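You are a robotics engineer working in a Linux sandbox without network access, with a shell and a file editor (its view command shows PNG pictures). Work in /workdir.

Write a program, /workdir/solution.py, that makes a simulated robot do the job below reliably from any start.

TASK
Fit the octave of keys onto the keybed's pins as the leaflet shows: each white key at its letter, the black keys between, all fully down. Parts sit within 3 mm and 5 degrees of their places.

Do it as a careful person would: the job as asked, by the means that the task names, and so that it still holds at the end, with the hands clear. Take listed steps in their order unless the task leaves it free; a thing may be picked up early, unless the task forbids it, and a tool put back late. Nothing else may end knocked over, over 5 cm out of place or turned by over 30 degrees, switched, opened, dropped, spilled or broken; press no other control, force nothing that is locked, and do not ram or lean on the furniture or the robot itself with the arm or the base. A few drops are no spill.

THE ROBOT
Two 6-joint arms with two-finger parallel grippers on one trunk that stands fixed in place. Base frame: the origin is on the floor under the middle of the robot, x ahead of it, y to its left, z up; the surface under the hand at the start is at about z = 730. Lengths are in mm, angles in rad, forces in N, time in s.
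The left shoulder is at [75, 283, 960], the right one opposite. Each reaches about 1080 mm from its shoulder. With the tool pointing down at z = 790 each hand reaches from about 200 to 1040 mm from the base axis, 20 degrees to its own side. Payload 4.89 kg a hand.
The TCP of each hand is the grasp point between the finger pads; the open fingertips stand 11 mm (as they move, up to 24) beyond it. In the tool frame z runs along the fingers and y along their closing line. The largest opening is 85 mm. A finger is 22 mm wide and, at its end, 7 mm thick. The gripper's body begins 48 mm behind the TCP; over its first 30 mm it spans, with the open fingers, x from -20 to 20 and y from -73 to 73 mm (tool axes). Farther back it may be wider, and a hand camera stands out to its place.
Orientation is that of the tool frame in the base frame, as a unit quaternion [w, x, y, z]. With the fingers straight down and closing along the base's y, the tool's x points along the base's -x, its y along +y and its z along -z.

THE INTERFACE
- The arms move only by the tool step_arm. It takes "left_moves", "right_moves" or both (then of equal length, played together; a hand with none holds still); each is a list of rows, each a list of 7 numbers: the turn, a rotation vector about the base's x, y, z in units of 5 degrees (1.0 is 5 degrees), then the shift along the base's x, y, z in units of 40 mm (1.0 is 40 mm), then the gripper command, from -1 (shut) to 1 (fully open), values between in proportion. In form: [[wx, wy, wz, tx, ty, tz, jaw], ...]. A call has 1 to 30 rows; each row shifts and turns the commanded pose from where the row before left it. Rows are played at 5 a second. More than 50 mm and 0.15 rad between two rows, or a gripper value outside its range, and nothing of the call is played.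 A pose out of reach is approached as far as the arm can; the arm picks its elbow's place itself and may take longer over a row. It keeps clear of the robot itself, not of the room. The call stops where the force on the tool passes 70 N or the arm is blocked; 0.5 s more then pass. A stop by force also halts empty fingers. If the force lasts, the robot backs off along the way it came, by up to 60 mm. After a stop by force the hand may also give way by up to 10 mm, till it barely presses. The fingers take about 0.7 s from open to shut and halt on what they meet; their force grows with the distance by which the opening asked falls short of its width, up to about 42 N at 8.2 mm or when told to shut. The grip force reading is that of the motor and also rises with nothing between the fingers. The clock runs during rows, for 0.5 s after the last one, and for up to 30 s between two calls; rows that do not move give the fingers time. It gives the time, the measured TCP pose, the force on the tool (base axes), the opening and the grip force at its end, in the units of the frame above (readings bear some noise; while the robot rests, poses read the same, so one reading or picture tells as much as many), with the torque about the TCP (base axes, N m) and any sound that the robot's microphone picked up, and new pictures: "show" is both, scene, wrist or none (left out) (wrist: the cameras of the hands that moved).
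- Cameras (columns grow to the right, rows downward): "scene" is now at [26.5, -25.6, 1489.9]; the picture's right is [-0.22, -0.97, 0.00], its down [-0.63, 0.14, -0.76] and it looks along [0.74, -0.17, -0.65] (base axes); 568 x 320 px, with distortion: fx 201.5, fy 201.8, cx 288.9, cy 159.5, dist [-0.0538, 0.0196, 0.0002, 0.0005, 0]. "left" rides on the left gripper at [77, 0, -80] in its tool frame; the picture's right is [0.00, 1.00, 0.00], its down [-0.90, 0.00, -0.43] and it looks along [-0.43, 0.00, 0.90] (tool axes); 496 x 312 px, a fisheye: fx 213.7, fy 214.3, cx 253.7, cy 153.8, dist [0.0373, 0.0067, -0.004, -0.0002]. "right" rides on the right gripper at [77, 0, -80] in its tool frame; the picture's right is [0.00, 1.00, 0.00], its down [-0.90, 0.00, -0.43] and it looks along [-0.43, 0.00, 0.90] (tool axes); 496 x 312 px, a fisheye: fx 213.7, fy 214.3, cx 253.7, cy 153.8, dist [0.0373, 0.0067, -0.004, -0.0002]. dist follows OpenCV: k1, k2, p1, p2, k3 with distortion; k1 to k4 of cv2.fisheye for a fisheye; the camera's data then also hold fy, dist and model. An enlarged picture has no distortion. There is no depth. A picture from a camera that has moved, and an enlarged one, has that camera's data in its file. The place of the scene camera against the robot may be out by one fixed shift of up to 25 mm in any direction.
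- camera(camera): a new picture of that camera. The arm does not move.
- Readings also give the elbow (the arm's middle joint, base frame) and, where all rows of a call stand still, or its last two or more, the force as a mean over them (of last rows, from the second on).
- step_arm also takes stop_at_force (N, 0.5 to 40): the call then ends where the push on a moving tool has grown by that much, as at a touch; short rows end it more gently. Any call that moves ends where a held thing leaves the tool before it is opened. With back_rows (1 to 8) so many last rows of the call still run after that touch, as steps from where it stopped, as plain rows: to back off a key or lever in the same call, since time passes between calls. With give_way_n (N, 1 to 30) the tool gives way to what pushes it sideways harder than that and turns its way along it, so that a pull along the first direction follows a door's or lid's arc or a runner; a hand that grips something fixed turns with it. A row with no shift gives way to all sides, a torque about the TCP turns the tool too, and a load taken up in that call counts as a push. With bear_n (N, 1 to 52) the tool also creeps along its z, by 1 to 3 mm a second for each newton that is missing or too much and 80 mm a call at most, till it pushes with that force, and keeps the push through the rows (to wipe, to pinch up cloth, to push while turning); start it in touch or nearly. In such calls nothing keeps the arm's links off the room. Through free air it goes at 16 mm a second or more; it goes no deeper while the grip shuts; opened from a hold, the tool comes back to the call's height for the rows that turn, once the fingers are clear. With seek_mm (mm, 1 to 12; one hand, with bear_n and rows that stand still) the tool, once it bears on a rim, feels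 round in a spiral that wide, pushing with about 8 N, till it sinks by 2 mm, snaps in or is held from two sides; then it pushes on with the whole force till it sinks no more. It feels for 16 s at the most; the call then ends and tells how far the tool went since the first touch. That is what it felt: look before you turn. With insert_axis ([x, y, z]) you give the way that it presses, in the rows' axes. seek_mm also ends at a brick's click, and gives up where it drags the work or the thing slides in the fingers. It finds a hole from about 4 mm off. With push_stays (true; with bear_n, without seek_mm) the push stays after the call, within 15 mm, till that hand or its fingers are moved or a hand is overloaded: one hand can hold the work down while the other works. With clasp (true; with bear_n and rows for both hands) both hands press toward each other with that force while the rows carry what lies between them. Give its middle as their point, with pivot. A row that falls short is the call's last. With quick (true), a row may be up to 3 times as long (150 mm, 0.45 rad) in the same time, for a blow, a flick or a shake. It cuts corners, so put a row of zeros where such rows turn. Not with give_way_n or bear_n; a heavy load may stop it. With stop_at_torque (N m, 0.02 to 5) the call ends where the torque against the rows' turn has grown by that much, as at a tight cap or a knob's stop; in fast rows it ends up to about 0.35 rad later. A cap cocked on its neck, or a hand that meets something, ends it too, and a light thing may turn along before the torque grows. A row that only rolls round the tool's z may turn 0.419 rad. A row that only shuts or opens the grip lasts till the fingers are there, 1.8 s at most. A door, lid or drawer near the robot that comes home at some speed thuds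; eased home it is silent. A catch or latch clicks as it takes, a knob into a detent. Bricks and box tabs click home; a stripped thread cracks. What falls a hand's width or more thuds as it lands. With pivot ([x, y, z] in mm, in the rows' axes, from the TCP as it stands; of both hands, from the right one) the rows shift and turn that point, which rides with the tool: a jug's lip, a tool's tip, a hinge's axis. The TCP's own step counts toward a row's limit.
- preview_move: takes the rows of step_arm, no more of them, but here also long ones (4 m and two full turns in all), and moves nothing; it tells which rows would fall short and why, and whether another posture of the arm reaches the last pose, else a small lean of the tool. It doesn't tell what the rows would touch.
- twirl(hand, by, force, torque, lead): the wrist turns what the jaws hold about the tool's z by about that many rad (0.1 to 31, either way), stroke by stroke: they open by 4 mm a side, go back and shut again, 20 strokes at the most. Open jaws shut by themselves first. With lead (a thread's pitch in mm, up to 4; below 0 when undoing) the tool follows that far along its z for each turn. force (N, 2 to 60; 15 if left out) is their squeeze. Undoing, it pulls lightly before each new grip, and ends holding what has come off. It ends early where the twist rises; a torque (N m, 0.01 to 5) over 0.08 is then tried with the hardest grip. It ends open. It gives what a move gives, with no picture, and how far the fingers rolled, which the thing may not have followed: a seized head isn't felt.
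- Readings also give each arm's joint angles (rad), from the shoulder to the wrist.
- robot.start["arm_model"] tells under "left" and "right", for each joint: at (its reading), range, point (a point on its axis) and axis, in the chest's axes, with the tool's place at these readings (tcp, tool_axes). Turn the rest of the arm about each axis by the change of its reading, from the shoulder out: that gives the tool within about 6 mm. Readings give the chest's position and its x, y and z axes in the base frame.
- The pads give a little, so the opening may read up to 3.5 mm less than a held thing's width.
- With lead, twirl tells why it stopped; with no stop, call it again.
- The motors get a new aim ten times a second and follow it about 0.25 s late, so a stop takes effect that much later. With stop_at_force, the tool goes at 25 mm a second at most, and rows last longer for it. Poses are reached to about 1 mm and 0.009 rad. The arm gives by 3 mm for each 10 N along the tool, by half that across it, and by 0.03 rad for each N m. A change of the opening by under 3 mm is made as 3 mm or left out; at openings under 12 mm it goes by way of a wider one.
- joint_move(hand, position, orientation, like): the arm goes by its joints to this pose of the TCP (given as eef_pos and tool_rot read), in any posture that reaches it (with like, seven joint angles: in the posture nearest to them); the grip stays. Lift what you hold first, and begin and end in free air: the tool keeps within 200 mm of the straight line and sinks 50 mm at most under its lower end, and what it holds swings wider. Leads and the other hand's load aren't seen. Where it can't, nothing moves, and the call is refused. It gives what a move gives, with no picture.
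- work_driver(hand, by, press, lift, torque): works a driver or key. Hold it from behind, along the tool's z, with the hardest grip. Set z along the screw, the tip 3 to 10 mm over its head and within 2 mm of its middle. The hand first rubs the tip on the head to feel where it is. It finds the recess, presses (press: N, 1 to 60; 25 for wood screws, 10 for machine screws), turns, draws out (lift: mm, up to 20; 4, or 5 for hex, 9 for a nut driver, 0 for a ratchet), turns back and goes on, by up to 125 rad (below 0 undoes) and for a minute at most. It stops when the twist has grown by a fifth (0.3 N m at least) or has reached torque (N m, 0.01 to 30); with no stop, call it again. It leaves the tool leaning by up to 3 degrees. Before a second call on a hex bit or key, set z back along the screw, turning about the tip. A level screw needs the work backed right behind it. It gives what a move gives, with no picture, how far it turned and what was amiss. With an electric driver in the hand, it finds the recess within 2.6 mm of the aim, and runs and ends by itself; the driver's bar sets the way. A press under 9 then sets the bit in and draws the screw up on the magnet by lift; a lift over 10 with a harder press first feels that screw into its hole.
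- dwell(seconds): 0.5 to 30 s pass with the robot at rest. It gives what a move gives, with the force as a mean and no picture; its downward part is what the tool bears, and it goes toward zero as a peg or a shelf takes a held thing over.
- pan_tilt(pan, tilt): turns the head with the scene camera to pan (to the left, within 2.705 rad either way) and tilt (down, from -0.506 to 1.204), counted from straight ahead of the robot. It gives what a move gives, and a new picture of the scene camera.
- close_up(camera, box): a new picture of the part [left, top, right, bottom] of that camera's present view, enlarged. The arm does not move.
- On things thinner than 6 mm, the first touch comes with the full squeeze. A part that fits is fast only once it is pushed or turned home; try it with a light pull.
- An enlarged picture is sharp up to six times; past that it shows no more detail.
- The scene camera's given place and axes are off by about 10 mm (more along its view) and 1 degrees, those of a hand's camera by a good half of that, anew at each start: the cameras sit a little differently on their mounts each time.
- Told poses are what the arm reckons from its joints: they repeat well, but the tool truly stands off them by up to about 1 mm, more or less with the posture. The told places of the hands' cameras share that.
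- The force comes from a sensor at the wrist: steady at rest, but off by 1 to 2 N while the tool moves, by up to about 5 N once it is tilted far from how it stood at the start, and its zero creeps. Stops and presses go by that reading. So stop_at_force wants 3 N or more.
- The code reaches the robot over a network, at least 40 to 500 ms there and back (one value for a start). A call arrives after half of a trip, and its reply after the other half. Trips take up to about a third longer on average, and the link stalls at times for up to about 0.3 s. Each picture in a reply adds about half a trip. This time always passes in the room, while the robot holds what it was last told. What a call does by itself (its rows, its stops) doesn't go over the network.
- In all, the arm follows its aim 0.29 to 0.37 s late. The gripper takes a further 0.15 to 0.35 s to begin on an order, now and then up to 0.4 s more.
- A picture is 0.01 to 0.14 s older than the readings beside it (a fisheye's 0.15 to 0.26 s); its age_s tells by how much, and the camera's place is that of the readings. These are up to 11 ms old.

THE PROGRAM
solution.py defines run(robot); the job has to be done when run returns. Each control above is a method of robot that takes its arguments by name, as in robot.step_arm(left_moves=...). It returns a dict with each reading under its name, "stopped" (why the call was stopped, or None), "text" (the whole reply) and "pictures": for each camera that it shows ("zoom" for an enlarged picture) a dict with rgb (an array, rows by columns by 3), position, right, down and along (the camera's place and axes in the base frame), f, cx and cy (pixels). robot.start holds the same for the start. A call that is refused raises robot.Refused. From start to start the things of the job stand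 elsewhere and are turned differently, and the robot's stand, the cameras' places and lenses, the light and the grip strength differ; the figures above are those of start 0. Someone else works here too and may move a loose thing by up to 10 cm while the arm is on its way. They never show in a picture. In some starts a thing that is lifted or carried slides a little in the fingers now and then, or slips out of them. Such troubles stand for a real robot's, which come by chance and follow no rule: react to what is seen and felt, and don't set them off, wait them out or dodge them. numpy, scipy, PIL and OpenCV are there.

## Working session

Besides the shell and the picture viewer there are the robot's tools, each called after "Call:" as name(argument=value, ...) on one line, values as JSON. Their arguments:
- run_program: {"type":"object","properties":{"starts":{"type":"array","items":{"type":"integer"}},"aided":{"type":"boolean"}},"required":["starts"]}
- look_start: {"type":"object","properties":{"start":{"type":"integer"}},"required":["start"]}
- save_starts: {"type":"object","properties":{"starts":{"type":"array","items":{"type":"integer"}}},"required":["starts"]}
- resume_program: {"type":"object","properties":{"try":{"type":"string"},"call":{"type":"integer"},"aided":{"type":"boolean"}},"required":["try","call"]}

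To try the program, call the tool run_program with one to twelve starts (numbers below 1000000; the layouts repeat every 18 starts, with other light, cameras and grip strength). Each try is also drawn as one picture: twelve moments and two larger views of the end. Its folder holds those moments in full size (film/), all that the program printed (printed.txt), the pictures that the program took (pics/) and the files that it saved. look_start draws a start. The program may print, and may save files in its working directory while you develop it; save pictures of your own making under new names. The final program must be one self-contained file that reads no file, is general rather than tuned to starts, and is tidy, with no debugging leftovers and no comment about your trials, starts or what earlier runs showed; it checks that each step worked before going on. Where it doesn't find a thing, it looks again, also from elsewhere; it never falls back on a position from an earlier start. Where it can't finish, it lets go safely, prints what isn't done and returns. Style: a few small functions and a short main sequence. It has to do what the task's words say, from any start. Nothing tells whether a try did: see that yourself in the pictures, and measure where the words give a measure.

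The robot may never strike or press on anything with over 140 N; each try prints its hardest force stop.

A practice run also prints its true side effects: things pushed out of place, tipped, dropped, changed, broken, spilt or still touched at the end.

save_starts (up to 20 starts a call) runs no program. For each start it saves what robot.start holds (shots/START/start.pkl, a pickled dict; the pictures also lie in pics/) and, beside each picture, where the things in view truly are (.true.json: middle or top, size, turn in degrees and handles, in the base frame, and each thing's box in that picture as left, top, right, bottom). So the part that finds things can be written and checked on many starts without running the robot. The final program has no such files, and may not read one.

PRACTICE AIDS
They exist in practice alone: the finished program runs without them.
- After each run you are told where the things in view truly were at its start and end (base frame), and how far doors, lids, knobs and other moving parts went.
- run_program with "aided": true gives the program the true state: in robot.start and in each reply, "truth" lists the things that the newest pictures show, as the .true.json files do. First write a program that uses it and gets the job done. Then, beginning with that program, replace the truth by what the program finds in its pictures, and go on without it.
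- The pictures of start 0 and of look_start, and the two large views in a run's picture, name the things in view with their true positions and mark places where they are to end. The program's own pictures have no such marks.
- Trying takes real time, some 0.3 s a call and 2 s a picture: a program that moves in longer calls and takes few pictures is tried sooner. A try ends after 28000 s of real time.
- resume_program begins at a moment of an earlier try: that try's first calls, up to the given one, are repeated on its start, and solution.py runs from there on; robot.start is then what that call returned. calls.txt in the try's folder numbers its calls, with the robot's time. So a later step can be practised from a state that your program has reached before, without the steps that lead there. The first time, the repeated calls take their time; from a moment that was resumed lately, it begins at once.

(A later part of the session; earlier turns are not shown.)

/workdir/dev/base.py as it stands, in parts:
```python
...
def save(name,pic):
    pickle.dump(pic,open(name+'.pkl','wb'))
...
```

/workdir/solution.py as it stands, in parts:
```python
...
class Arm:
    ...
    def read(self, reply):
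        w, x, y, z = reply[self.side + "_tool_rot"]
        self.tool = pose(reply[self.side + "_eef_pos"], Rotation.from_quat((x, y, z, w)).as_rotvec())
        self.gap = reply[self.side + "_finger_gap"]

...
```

Call:
run_program(starts=[112,113,114,115,116,117])

```text
start 112: the program ran to its end; ended at 503 s after 239 calls; force stops 0; side effects: none; picture: runs/020_start112/film.png
truly, at the start (base frame, mm): keybed middle [873.0, 66.0, 746.0], turned -94.0 degrees; low c piano key middle [787.0, -136.0, 740.0], turned -92.0 degrees; white d piano key middle [785.0, 321.0, 740.0], turned -91.0 degrees; white e piano key middle [654.0, 162.0, 740.0], turned 68.0 degrees; white f piano key middle [772.0, -285.0, 740.0], turned -63.0 degrees; white g piano key middle [703.0, 414.0, 740.0], turned -91.0 degrees; white a piano key middle [733.0, -197.0, 740.0], turned -93.0 degrees; white b piano key middle [669.0, -26.0, 740.0], turned -99.0 degrees; high c piano key middle [772.0, 277.0, 740.0], turned -89.0 degrees; black piano key middle [936.0, 371.0, 746.0], turned -126.0 degrees; black piano key middle [934.0, 286.0, 746.0], turned -90.0 degrees; black piano key middle [896.0, 233.0, 746.0], turned -92.0 degrees; black piano key middle [900.0, -81.0, 746.0], turned -94.0 degrees; black piano key middle [941.0, -176.0, 746.0], turned -84.0 degrees; green jack plug middle [654.0, -390.0, 737.0], turned -90.0 degrees; green patchbay lead middle [532.0, -410.0, 733.0]
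truly, at the end (base frame, mm): keybed middle [873.0, 66.0, 746.0], turned -94.0 degrees; low c piano key middle [885.0, 148.0, 759.0], turned -94.0 degrees; white d piano key middle [884.0, 125.0, 759.0], turned -94.0 degrees; white e piano key middle [882.0, 100.0, 759.0], turned -93.0 degrees; white f piano key middle [881.0, 77.0, 759.0], turned -93.0 degrees; white g piano key middle [880.0, 54.0, 759.0], turned -94.0 degrees; white a piano key middle [878.0, 30.0, 759.0], turned -93.0 degrees; white b piano key middle [877.0, 7.0, 759.0], turned -93.0 degrees; high c piano key middle [875.0, -16.0, 759.0], turned -94.0 degrees; black piano key middle [903.0, 14.0, 765.0], turned -93.0 degrees; black piano key middle [909.0, 109.0, 765.0], turned -93.0 degrees; black piano key middle [911.0, 137.0, 765.0], turned -94.0 degrees; black piano key middle [906.0, 66.0, 765.0], turned -93.0 degrees; black piano key middle [905.0, 41.0, 765.0], turned -93.0 degrees; green patchbay lead middle [532.0, -410.0, 733.0]; red patchbay lead middle [524.0, -490.0, 733.0]

start 113: the program ran to its end; ended at 566 s after 291 calls; force stops 0; side effects: none; picture: runs/020_start113/film.png
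truly, at the start (base frame, mm): keybed middle [812.0, 70.0, 746.0], turned -90.0 degrees; low c piano key middle [775.0, -139.0, 740.0], turned -81.0 degrees; white d piano key middle [704.0, 336.0, 740.0], turned -87.0 degrees; white e piano key middle [735.0, 225.0, 740.0], turned -84.0 degrees; white f piano key middle [802.0, -267.0, 740.0], turned -56.0 degrees; white g piano key middle [686.0, 392.0, 740.0], turned -93.0 degrees; white a piano key middle [798.0, -191.0, 740.0], turned -90.0 degrees; white b piano key middle [787.0, -83.0, 740.0], turned -90.0 degrees; high c piano key middle [728.0, 286.0, 740.0], turned -90.0 degrees; black piano key middle [954.0, 358.0, 746.0], turned -111.0 degrees; black piano key middle [912.0, 289.0, 746.0], turned -103.0 degrees; black piano key middle [866.0, 239.0, 746.0], turned -73.0 degrees; black piano key middle [923.0, -73.0, 746.0], turned -79.0 degrees; black piano key middle [917.0, -127.0, 746.0], turned -102.0 degrees; envelope module middle [758.0, 475.0, 753.0], turned -89.0 degrees; red knob middle [873.0, 445.0, 738.0], turned 90.0 degrees
truly, at the end (base frame, mm): keybed middle [812.0, 70.0, 746.0], turned -90.0 degrees; low c piano key middle [820.0, 152.0, 759.0], turned -90.0 degrees; white d piano key middle [820.0, 129.0, 759.0], turned -90.0 degrees; white e piano key middle [820.0, 106.0, 759.0], turned -90.0 degrees; white f piano key middle [819.0, 82.0, 759.0], turned -90.0 degrees; white g piano key middle [820.0, 58.0, 759.0], turned -90.0 degrees; white a piano key middle [819.0, 35.0, 759.0], turned -90.0 degrees; white b piano key middle [819.0, 12.0, 759.0], turned -90.0 degrees; high c piano key middle [819.0, -12.0, 759.0], turned -90.0 degrees; black piano key middle [845.0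, 20.0, 765.0], turned -90.0 degrees; black piano key middle [845.0, 114.0, 765.0], turned -90.0 degrees; black piano key middle [846.0, 143.0, 765.0], turned -90.0 degrees; black piano key middle [845.0, 72.0, 765.0], turned -91.0 degrees; black piano key middle [845.0, 46.0, 765.0], turned -91.0 degrees; green patchbay lead middle [532.0, -410.0, 733.0]; red patchbay lead middle [524.0, -490.0, 733.0]

start 114: the program ran to its end; ended at 550 s after 267 calls; force stops 0; side effects: none; picture: runs/020_start114/film.png
truly, at the start (base frame, mm): keybed middle [787.0, 30.0, 746.0], turned -2.0 degrees; low c piano key middle [763.0, -138.0, 740.0], turned -92.0 degrees; white d piano key middle [729.0, 331.0, 740.0], turned -80.0 degrees; white e piano key middle [743.0, 181.0, 740.0], turned -101.0 degrees; white f piano key middle [869.0, -275.0, 740.0], turned -87.0 degrees; white g piano key middle [832.0, 393.0, 740.0], turned -97.0 degrees; white a piano key middle [748.0, -192.0, 740.0], turned -99.0 degrees; white b piano key middle [765.0, -94.0, 740.0], turned 90.0 degrees; high c piano key middle [754.0, 278.0, 740.0], turned -89.0 degrees; black piano key middle [949.0, 335.0, 746.0], turned -66.0 degrees; black piano key middle [890.0, 166.0, 746.0], turned -70.0 degrees; black piano key middle [896.0, 265.0, 746.0], turned -72.0 degrees; black piano key middle [904.0, -109.0, 746.0], turned -85.0 degrees; black piano key middle [923.0, -192.0, 746.0], turned -83.0 degrees; green jack plug middle [654.0, -390.0, 737.0], turned -90.0 degrees; green patchbay lead middle [532.0, -410.0, 733.0]
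truly, at the end (base frame, mm): keybed middle [787.0, 30.0, 746.0], turned -2.0 degrees; low c piano key middle [706.0, 40.0, 759.0], turned -2.0 degrees; white d piano key middle [728.0, 39.0, 759.0], turned -2.0 degrees; white e piano key middle [752.0, 38.0, 759.0], turned -2.0 degrees; white f piano key middle [775.0, 37.0, 759.0], turned -2.0 degrees; white g piano key middle [799.0, 36.0, 759.0], turned -2.0 degrees; white a piano key middle [823.0, 36.0, 759.0], turned -2.0 degrees; white b piano key middle [846.0, 35.0, 759.0], turned -2.0 degrees; high c piano key middle [869.0, 34.0, 759.0], turned -2.0 degrees; black piano key middle [838.0, 61.0, 765.0], turned -2.0 degrees; black piano key middle [715.0, 66.0, 765.0], turned -2.0 degrees; black piano key middle [786.0, 63.0, 765.0], turned -2.0 degrees; black piano key middle [744.0, 64.0, 765.0], turned -2.0 degrees; black piano key middle [812.0, 63.0, 765.0], turned -2.0 degrees; green patchbay lead middle [532.0, -410.0, 733.0]; red patchbay lead middle [524.0, -490.0, 733.0]
With 6 keys fitted: the grip missed the key

start 115: the program ran to its end; ended at 694 s after 327 calls; force stops 0; side effects: none; picture: runs/020_start115/film.png
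truly, at the start (base frame, mm): keybed middle [796.0, 84.0, 746.0], turned -90.0 degrees; low c piano key middle [767.0, -145.0, 740.0], turned -81.0 degrees; white d piano key middle [737.0, 324.0, 740.0], turned -94.0 degrees; white e piano key middle [775.0, 226.0, 740.0], turned -88.0 degrees; white f piano key middle [764.0, -292.0, 740.0], turned -76.0 degrees; white g piano key middle [756.0, 406.0, 740.0], turned -87.0 degrees; white a piano key middle [764.0, -200.0, 740.0], turned -89.0 degrees; white b piano key middle [813.0, -86.0, 740.0], turned -96.0 degrees; high c piano key middle [792.0, 275.0, 740.0], turned -87.0 degrees; black piano key middle [1005.0, 309.0, 746.0], turned -82.0 degrees; black piano key middle [923.0, 275.0, 746.0], turned -89.0 degrees; black piano key middle [912.0, 232.0, 746.0], turned -91.0 degrees; black piano key middle [928.0, -35.0, 746.0], turned 165.0 degrees; black piano key middle [908.0, -178.0, 746.0], turned -62.0 degrees; envelope module middle [758.0, 475.0, 753.0], turned -89.0 degrees; oscillator module middle [758.0, 560.0, 753.0], turned -93.0 degrees
truly, at the end (base frame, mm): keybed middle [796.0, 84.0, 746.0], turned -90.0 degrees; low c piano key middle [802.0, 167.0, 759.0], turned -90.0 degrees; white d piano key middle [802.0, 143.0, 759.0], turned -90.0 degrees; white e piano key middle [803.0, 119.0, 759.0], turned -89.0 degrees; white f piano key middle [803.0, 96.0, 759.0], turned -90.0 degrees; white g piano key middle [803.0, 72.0, 759.0], turned -89.0 degrees; white a piano key middle [803.0, 49.0, 759.0], turned -90.0 degrees; white b piano key middle [804.0, 25.0, 759.0], turned -89.0 degrees; high c piano key middle [804.0, 1.0, 759.0], turned -90.0 degrees; black piano key middle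 [829.0, 87.0, 765.0], turned -89.0 degrees; black piano key middle [829.0, 129.0, 765.0], turned -90.0 degrees; black piano key middle [828.0, 157.0, 765.0], turned -90.0 degrees; black piano key middle [830.0, 35.0, 765.0], turned -90.0 degrees; black piano key middle [829.0, 60.0, 765.0], turned -89.0 degrees; green patchbay lead middle [532.0, -410.0, 733.0]; red patchbay lead middle [524.0, -490.0, 733.0]
With 3 keys fitted: stopped in row 2 (right hand): the held thing left the tool; the commanded pose is now the measured one
With 10 keys fitted: stopped in row 2 (right hand): the held thing left the tool; the commanded pose is now the measured one
With 12 keys fitted: stopped in row 6 (left hand): the held thing left the tool; the commanded pose is now the measured one

start 116: the program ran to its end; ended at 472 s after 249 calls; force stops 0; side effects: none; picture: runs/020_start116/film.png
truly, at the start (base frame, mm): keybed middle [780.0, 66.0, 746.0], turned -85.0 degrees; low c piano key middle [763.0, -138.0, 740.0], turned -92.0 degrees; white d piano key middle [793.0, 337.0, 740.0], turned -95.0 degrees; white e piano key middle [812.0, 225.0, 740.0], turned -85.0 degrees; white f piano key middle [834.0, -285.0, 740.0], turned -91.0 degrees; white g piano key middle [747.0, 398.0, 740.0], turned -97.0 degrees; white a piano key middle [810.0, -189.0, 740.0], turned -98.0 degrees; white b piano key middle [738.0, -85.0, 740.0], turned -94.0 degrees; high c piano key middle [770.0, 285.0, 740.0], turned -92.0 degrees; black piano key middle [950.0, 337.0, 746.0], turned -88.0 degrees; black piano key middle [931.0, 284.0, 746.0], turned -87.0 degrees; black piano key middle [936.0, 215.0, 746.0], turned 43.0 degrees; black piano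 key middle [932.0, -104.0, 746.0], turned -77.0 degrees; black piano key middle [951.0, -185.0, 746.0], turned -99.0 degrees; envelope module middle [758.0, 475.0, 753.0], turned -89.0 degrees; green patchbay lead middle [532.0, -410.0, 733.0]
truly, at the end (base frame, mm): keybed middle [780.0, 66.0, 746.0], turned -85.0 degrees; low c piano key middle [780.0, 148.0, 759.0], turned -85.0 degrees; white d piano key middle [781.0, 124.0, 759.0], turned -85.0 degrees; white e piano key middle [784.0, 102.0, 759.0], turned -85.0 degrees; white f piano key middle [786.0, 78.0, 759.0], turned -85.0 degrees; white g piano key middle [788.0, 55.0, 759.0], turned -85.0 degrees; white a piano key middle [790.0, 31.0, 759.0], turned -84.0 degrees; white b piano key middle [793.0, 8.0, 759.0], turned -85.0 degrees; high c piano key middle [794.0, -16.0, 759.0], turned -85.0 degrees; black piano key middle [818.0, 20.0, 765.0], turned -84.0 degrees; black piano key middle [809.0, 113.0, 765.0], turned -85.0 degrees; black piano key middle [806.0, 142.0, 765.0], turned -84.0 degrees; black piano key middle [812.0, 71.0, 765.0], turned -85.0 degrees; black piano key middle [815.0, 45.0, 765.0], turned -85.0 degrees; green patchbay lead middle [532.0, -410.0, 733.0]; red patchbay lead middle [524.0, -490.0, 733.0]

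start 117: the program ran to its end; ended at 654 s after 309 calls; force stops 0; side effects: none; picture: runs/020_start117/film.png
truly, at the start (base frame, mm): keybed middle [819.0, 70.0, 746.0], turned -94.0 degrees; low c piano key middle [777.0, -157.0, 740.0], turned -90.0 degrees; white d piano key middle [765.0, 323.0, 740.0], turned -89.0 degrees; white e piano key middle [764.0, 219.0, 740.0], turned -89.0 degrees; white f piano key middle [810.0, -287.0, 740.0], turned -109.0 degrees; white g piano key middle [660.0, 390.0, 740.0], turned -72.0 degrees; white a piano key middle [792.0, -196.0, 740.0], turned -91.0 degrees; white b piano key middle [637.0, 4.0, 740.0], turned -121.0 degrees; high c piano key middle [743.0, 269.0, 740.0], turned -90.0 degrees; black piano key middle [902.0, 371.0, 746.0], turned -71.0 degrees; black piano key middle [931.0, 319.0, 746.0], turned -85.0 degrees; black piano key middle [907.0, 237.0, 746.0], turned -66.0 degrees; black piano key middle [898.0, -74.0, 746.0], turned -77.0 degrees; black piano key middle [910.0, -120.0, 746.0], turned -79.0 degrees; green patchbay lead middle [532.0, -410.0, 733.0]; green jack plug middle [654.0, -390.0, 737.0], turned -90.0 degrees
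truly, at the end (base frame, mm): keybed middle [819.0, 70.0, 746.0], turned -94.0 degrees; low c piano key middle [831.0, 151.0, 759.0], turned -93.0 degrees; white d piano key middle [830.0, 128.0, 759.0], turned -94.0 degrees; white e piano key middle [828.0, 104.0, 759.0], turned -93.0 degrees; white f piano key middle [827.0, 81.0, 759.0], turned -94.0 degrees; white g piano key middle [826.0, 57.0, 759.0], turned -94.0 degrees; white a piano key middle [824.0, 34.0, 759.0], turned -94.0 degrees; white b piano key middle [822.0, 11.0, 759.0], turned -94.0 degrees; high c piano key middle [821.0, -13.0, 759.0], turned -94.0 degrees; black piano key middle [849.0, 18.0, 765.0], turned -93.0 degrees; black piano key middle [851.0, 44.0, 765.0], turned -93.0 degrees; black piano key middle [857.0, 141.0, 765.0], turned -93.0 degrees; black piano key middle [855.0, 112.0, 765.0], turned -94.0 degrees; black piano key middle [852.0, 70.0, 765.0], turned -94.0 degrees; green patchbay lead middle [532.0, -410.0, 733.0]; red patchbay lead middle [524.0, -490.0, 733.0]
With 0 keys fitted: stopped in row 2 (left hand): the held thing left the tool; the commanded pose is now the measured one
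With 2 keys fitted: stopped in row 2 (left hand): the held thing left the tool; the commanded pose is now the measured one
```

```bash
cd /workdir; python3 - <<'E'
s=open('dev/endcheck.py').read()
s=s.replace('D={\n','''D={
112:"873 66 -94|885 148 -94 884 125 -94 882 100 -93 881 77 -93 880 54 -94 878 30 -93 877 7 -93 875 -16 -94|903 14 -93 909 109 -93 911 137 -94 906 66 -93 905 41 -93",
113:"812 70 -90|820 152 -90 820 129 -90 820 106 -90 819 82 -90 820 58 -90 819 35 -90 819 12 -90 819 -12 -90|845 20 -90 845 114 -90 846 143 -90 845 72 -91 845 46 -91",
114:"787 30 -2|706 40 -2 728 39 -2 752 38 -2 775 37 -2 799 36 -2 823 36 -2 846 35 -2 869 34 -2|838 61 -2 715 66 -2 786 63 -2 744 64 -2 812 63 -2",
115:"796 84 -90|802 167 -90 802 143 -90 803 119 -89 803 96 -90 803 72 -89 803 49 -90 804 25 -89 804 1 -90|829 87 -89 829 129 -90 828 157 -90 830 35 -90 829 60 -89",
116:"780 66 -85|780 148 -85 781 124 -85 784 102 -85 786 78 -85 788 55 -85 790 31 -84 793 8 -85 794 -16 -85|818 20 -84 809 113 -85 806 142 -84 812 71 -85 815 45 -85",
117:"819 70 -94|831 151 -93 830 128 -94 828 104 -93 827 81 -94 826 57 -94 824 34 -94 822 11 -94 821 -13 -94|849 18 -93 851 44 -93 857 141 -93 855 112 -94 852 70 -94",
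''')
open('dev/endcheck.py','w').write(s)
from PIL import Image,ImageDraw
import glob
W=Image.new('RGB',(1200,800))
for n,s in enumerate(range(112,118)):
    f=sorted(glob.glob(f'/workdir/runs/020_start{s}/pics/*.png'))[-1]
    im=Image.open(f).convert('RGB').resize((400,400)); ImageDraw.Draw(im).text((5,5),str(s),fill='red'); W.paste(im,(n%3*400,n//3*400))
W.save('/workdir/pics/ends020.png')
E
python3 dev/endcheck.py | head -6; cat runs/018_*/printed.txt runs/020_*/printed.txt | sed 's/^With [0-9]* keys fitted: //; s/stopped in row.*hand): //' | sort | uniq -c; grep -l "held thing" runs/018_*/printed.txt runs/020_*/printed.txt | wc -l; md5sum solution.py; rm -rf __pycache__
```

```text
112 worst mm 1.1 worst deg 1.0
113 worst mm 1.2 worst deg 1.0
114 worst mm 1.1 worst deg 0.0
115 worst mm 1.5 worst deg 1.0
116 worst mm 1.4 worst deg 1.0
117 worst mm 1.2 worst deg 1.0
      3 the fingers met something
      2 the grip missed the key
     11 the held thing left the tool; the commanded pose is now the measured one
      2 the key would not go onto its pins
7
81d35e354d078e3bcaf256268580369a  solution.py
```

View /workdir/pics/ends020.png

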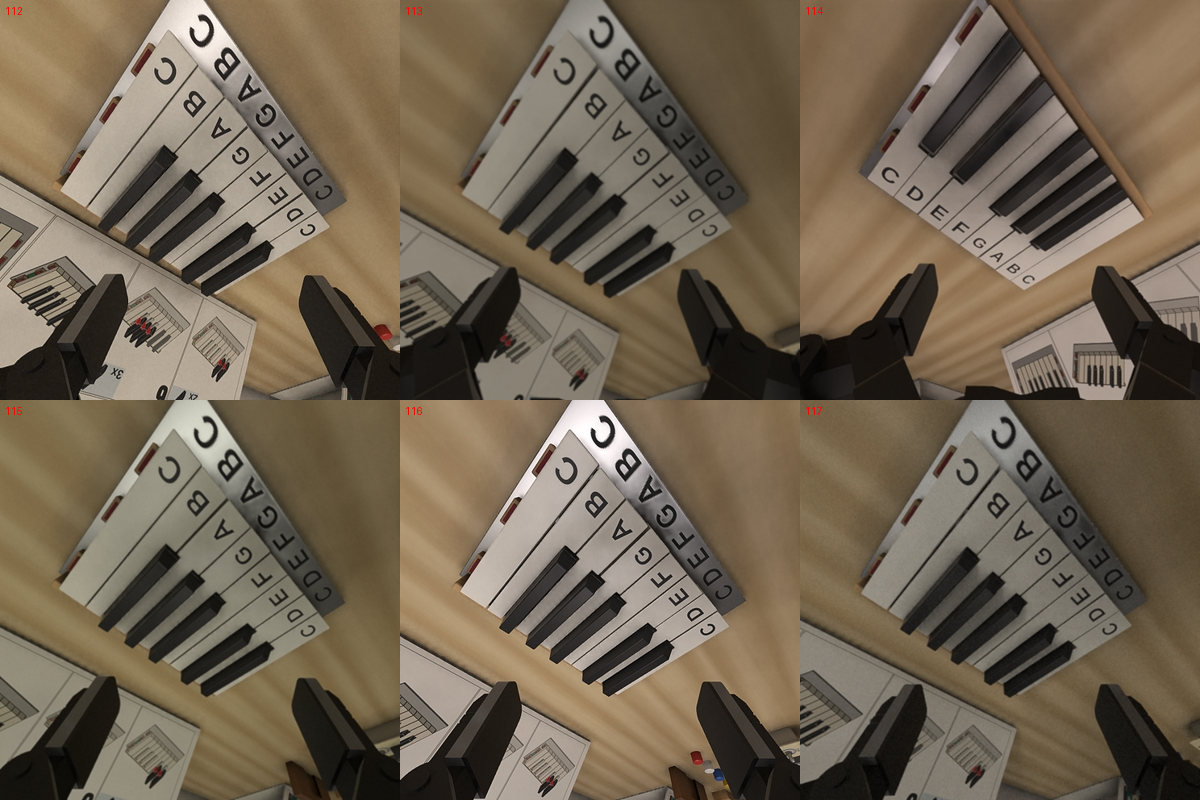

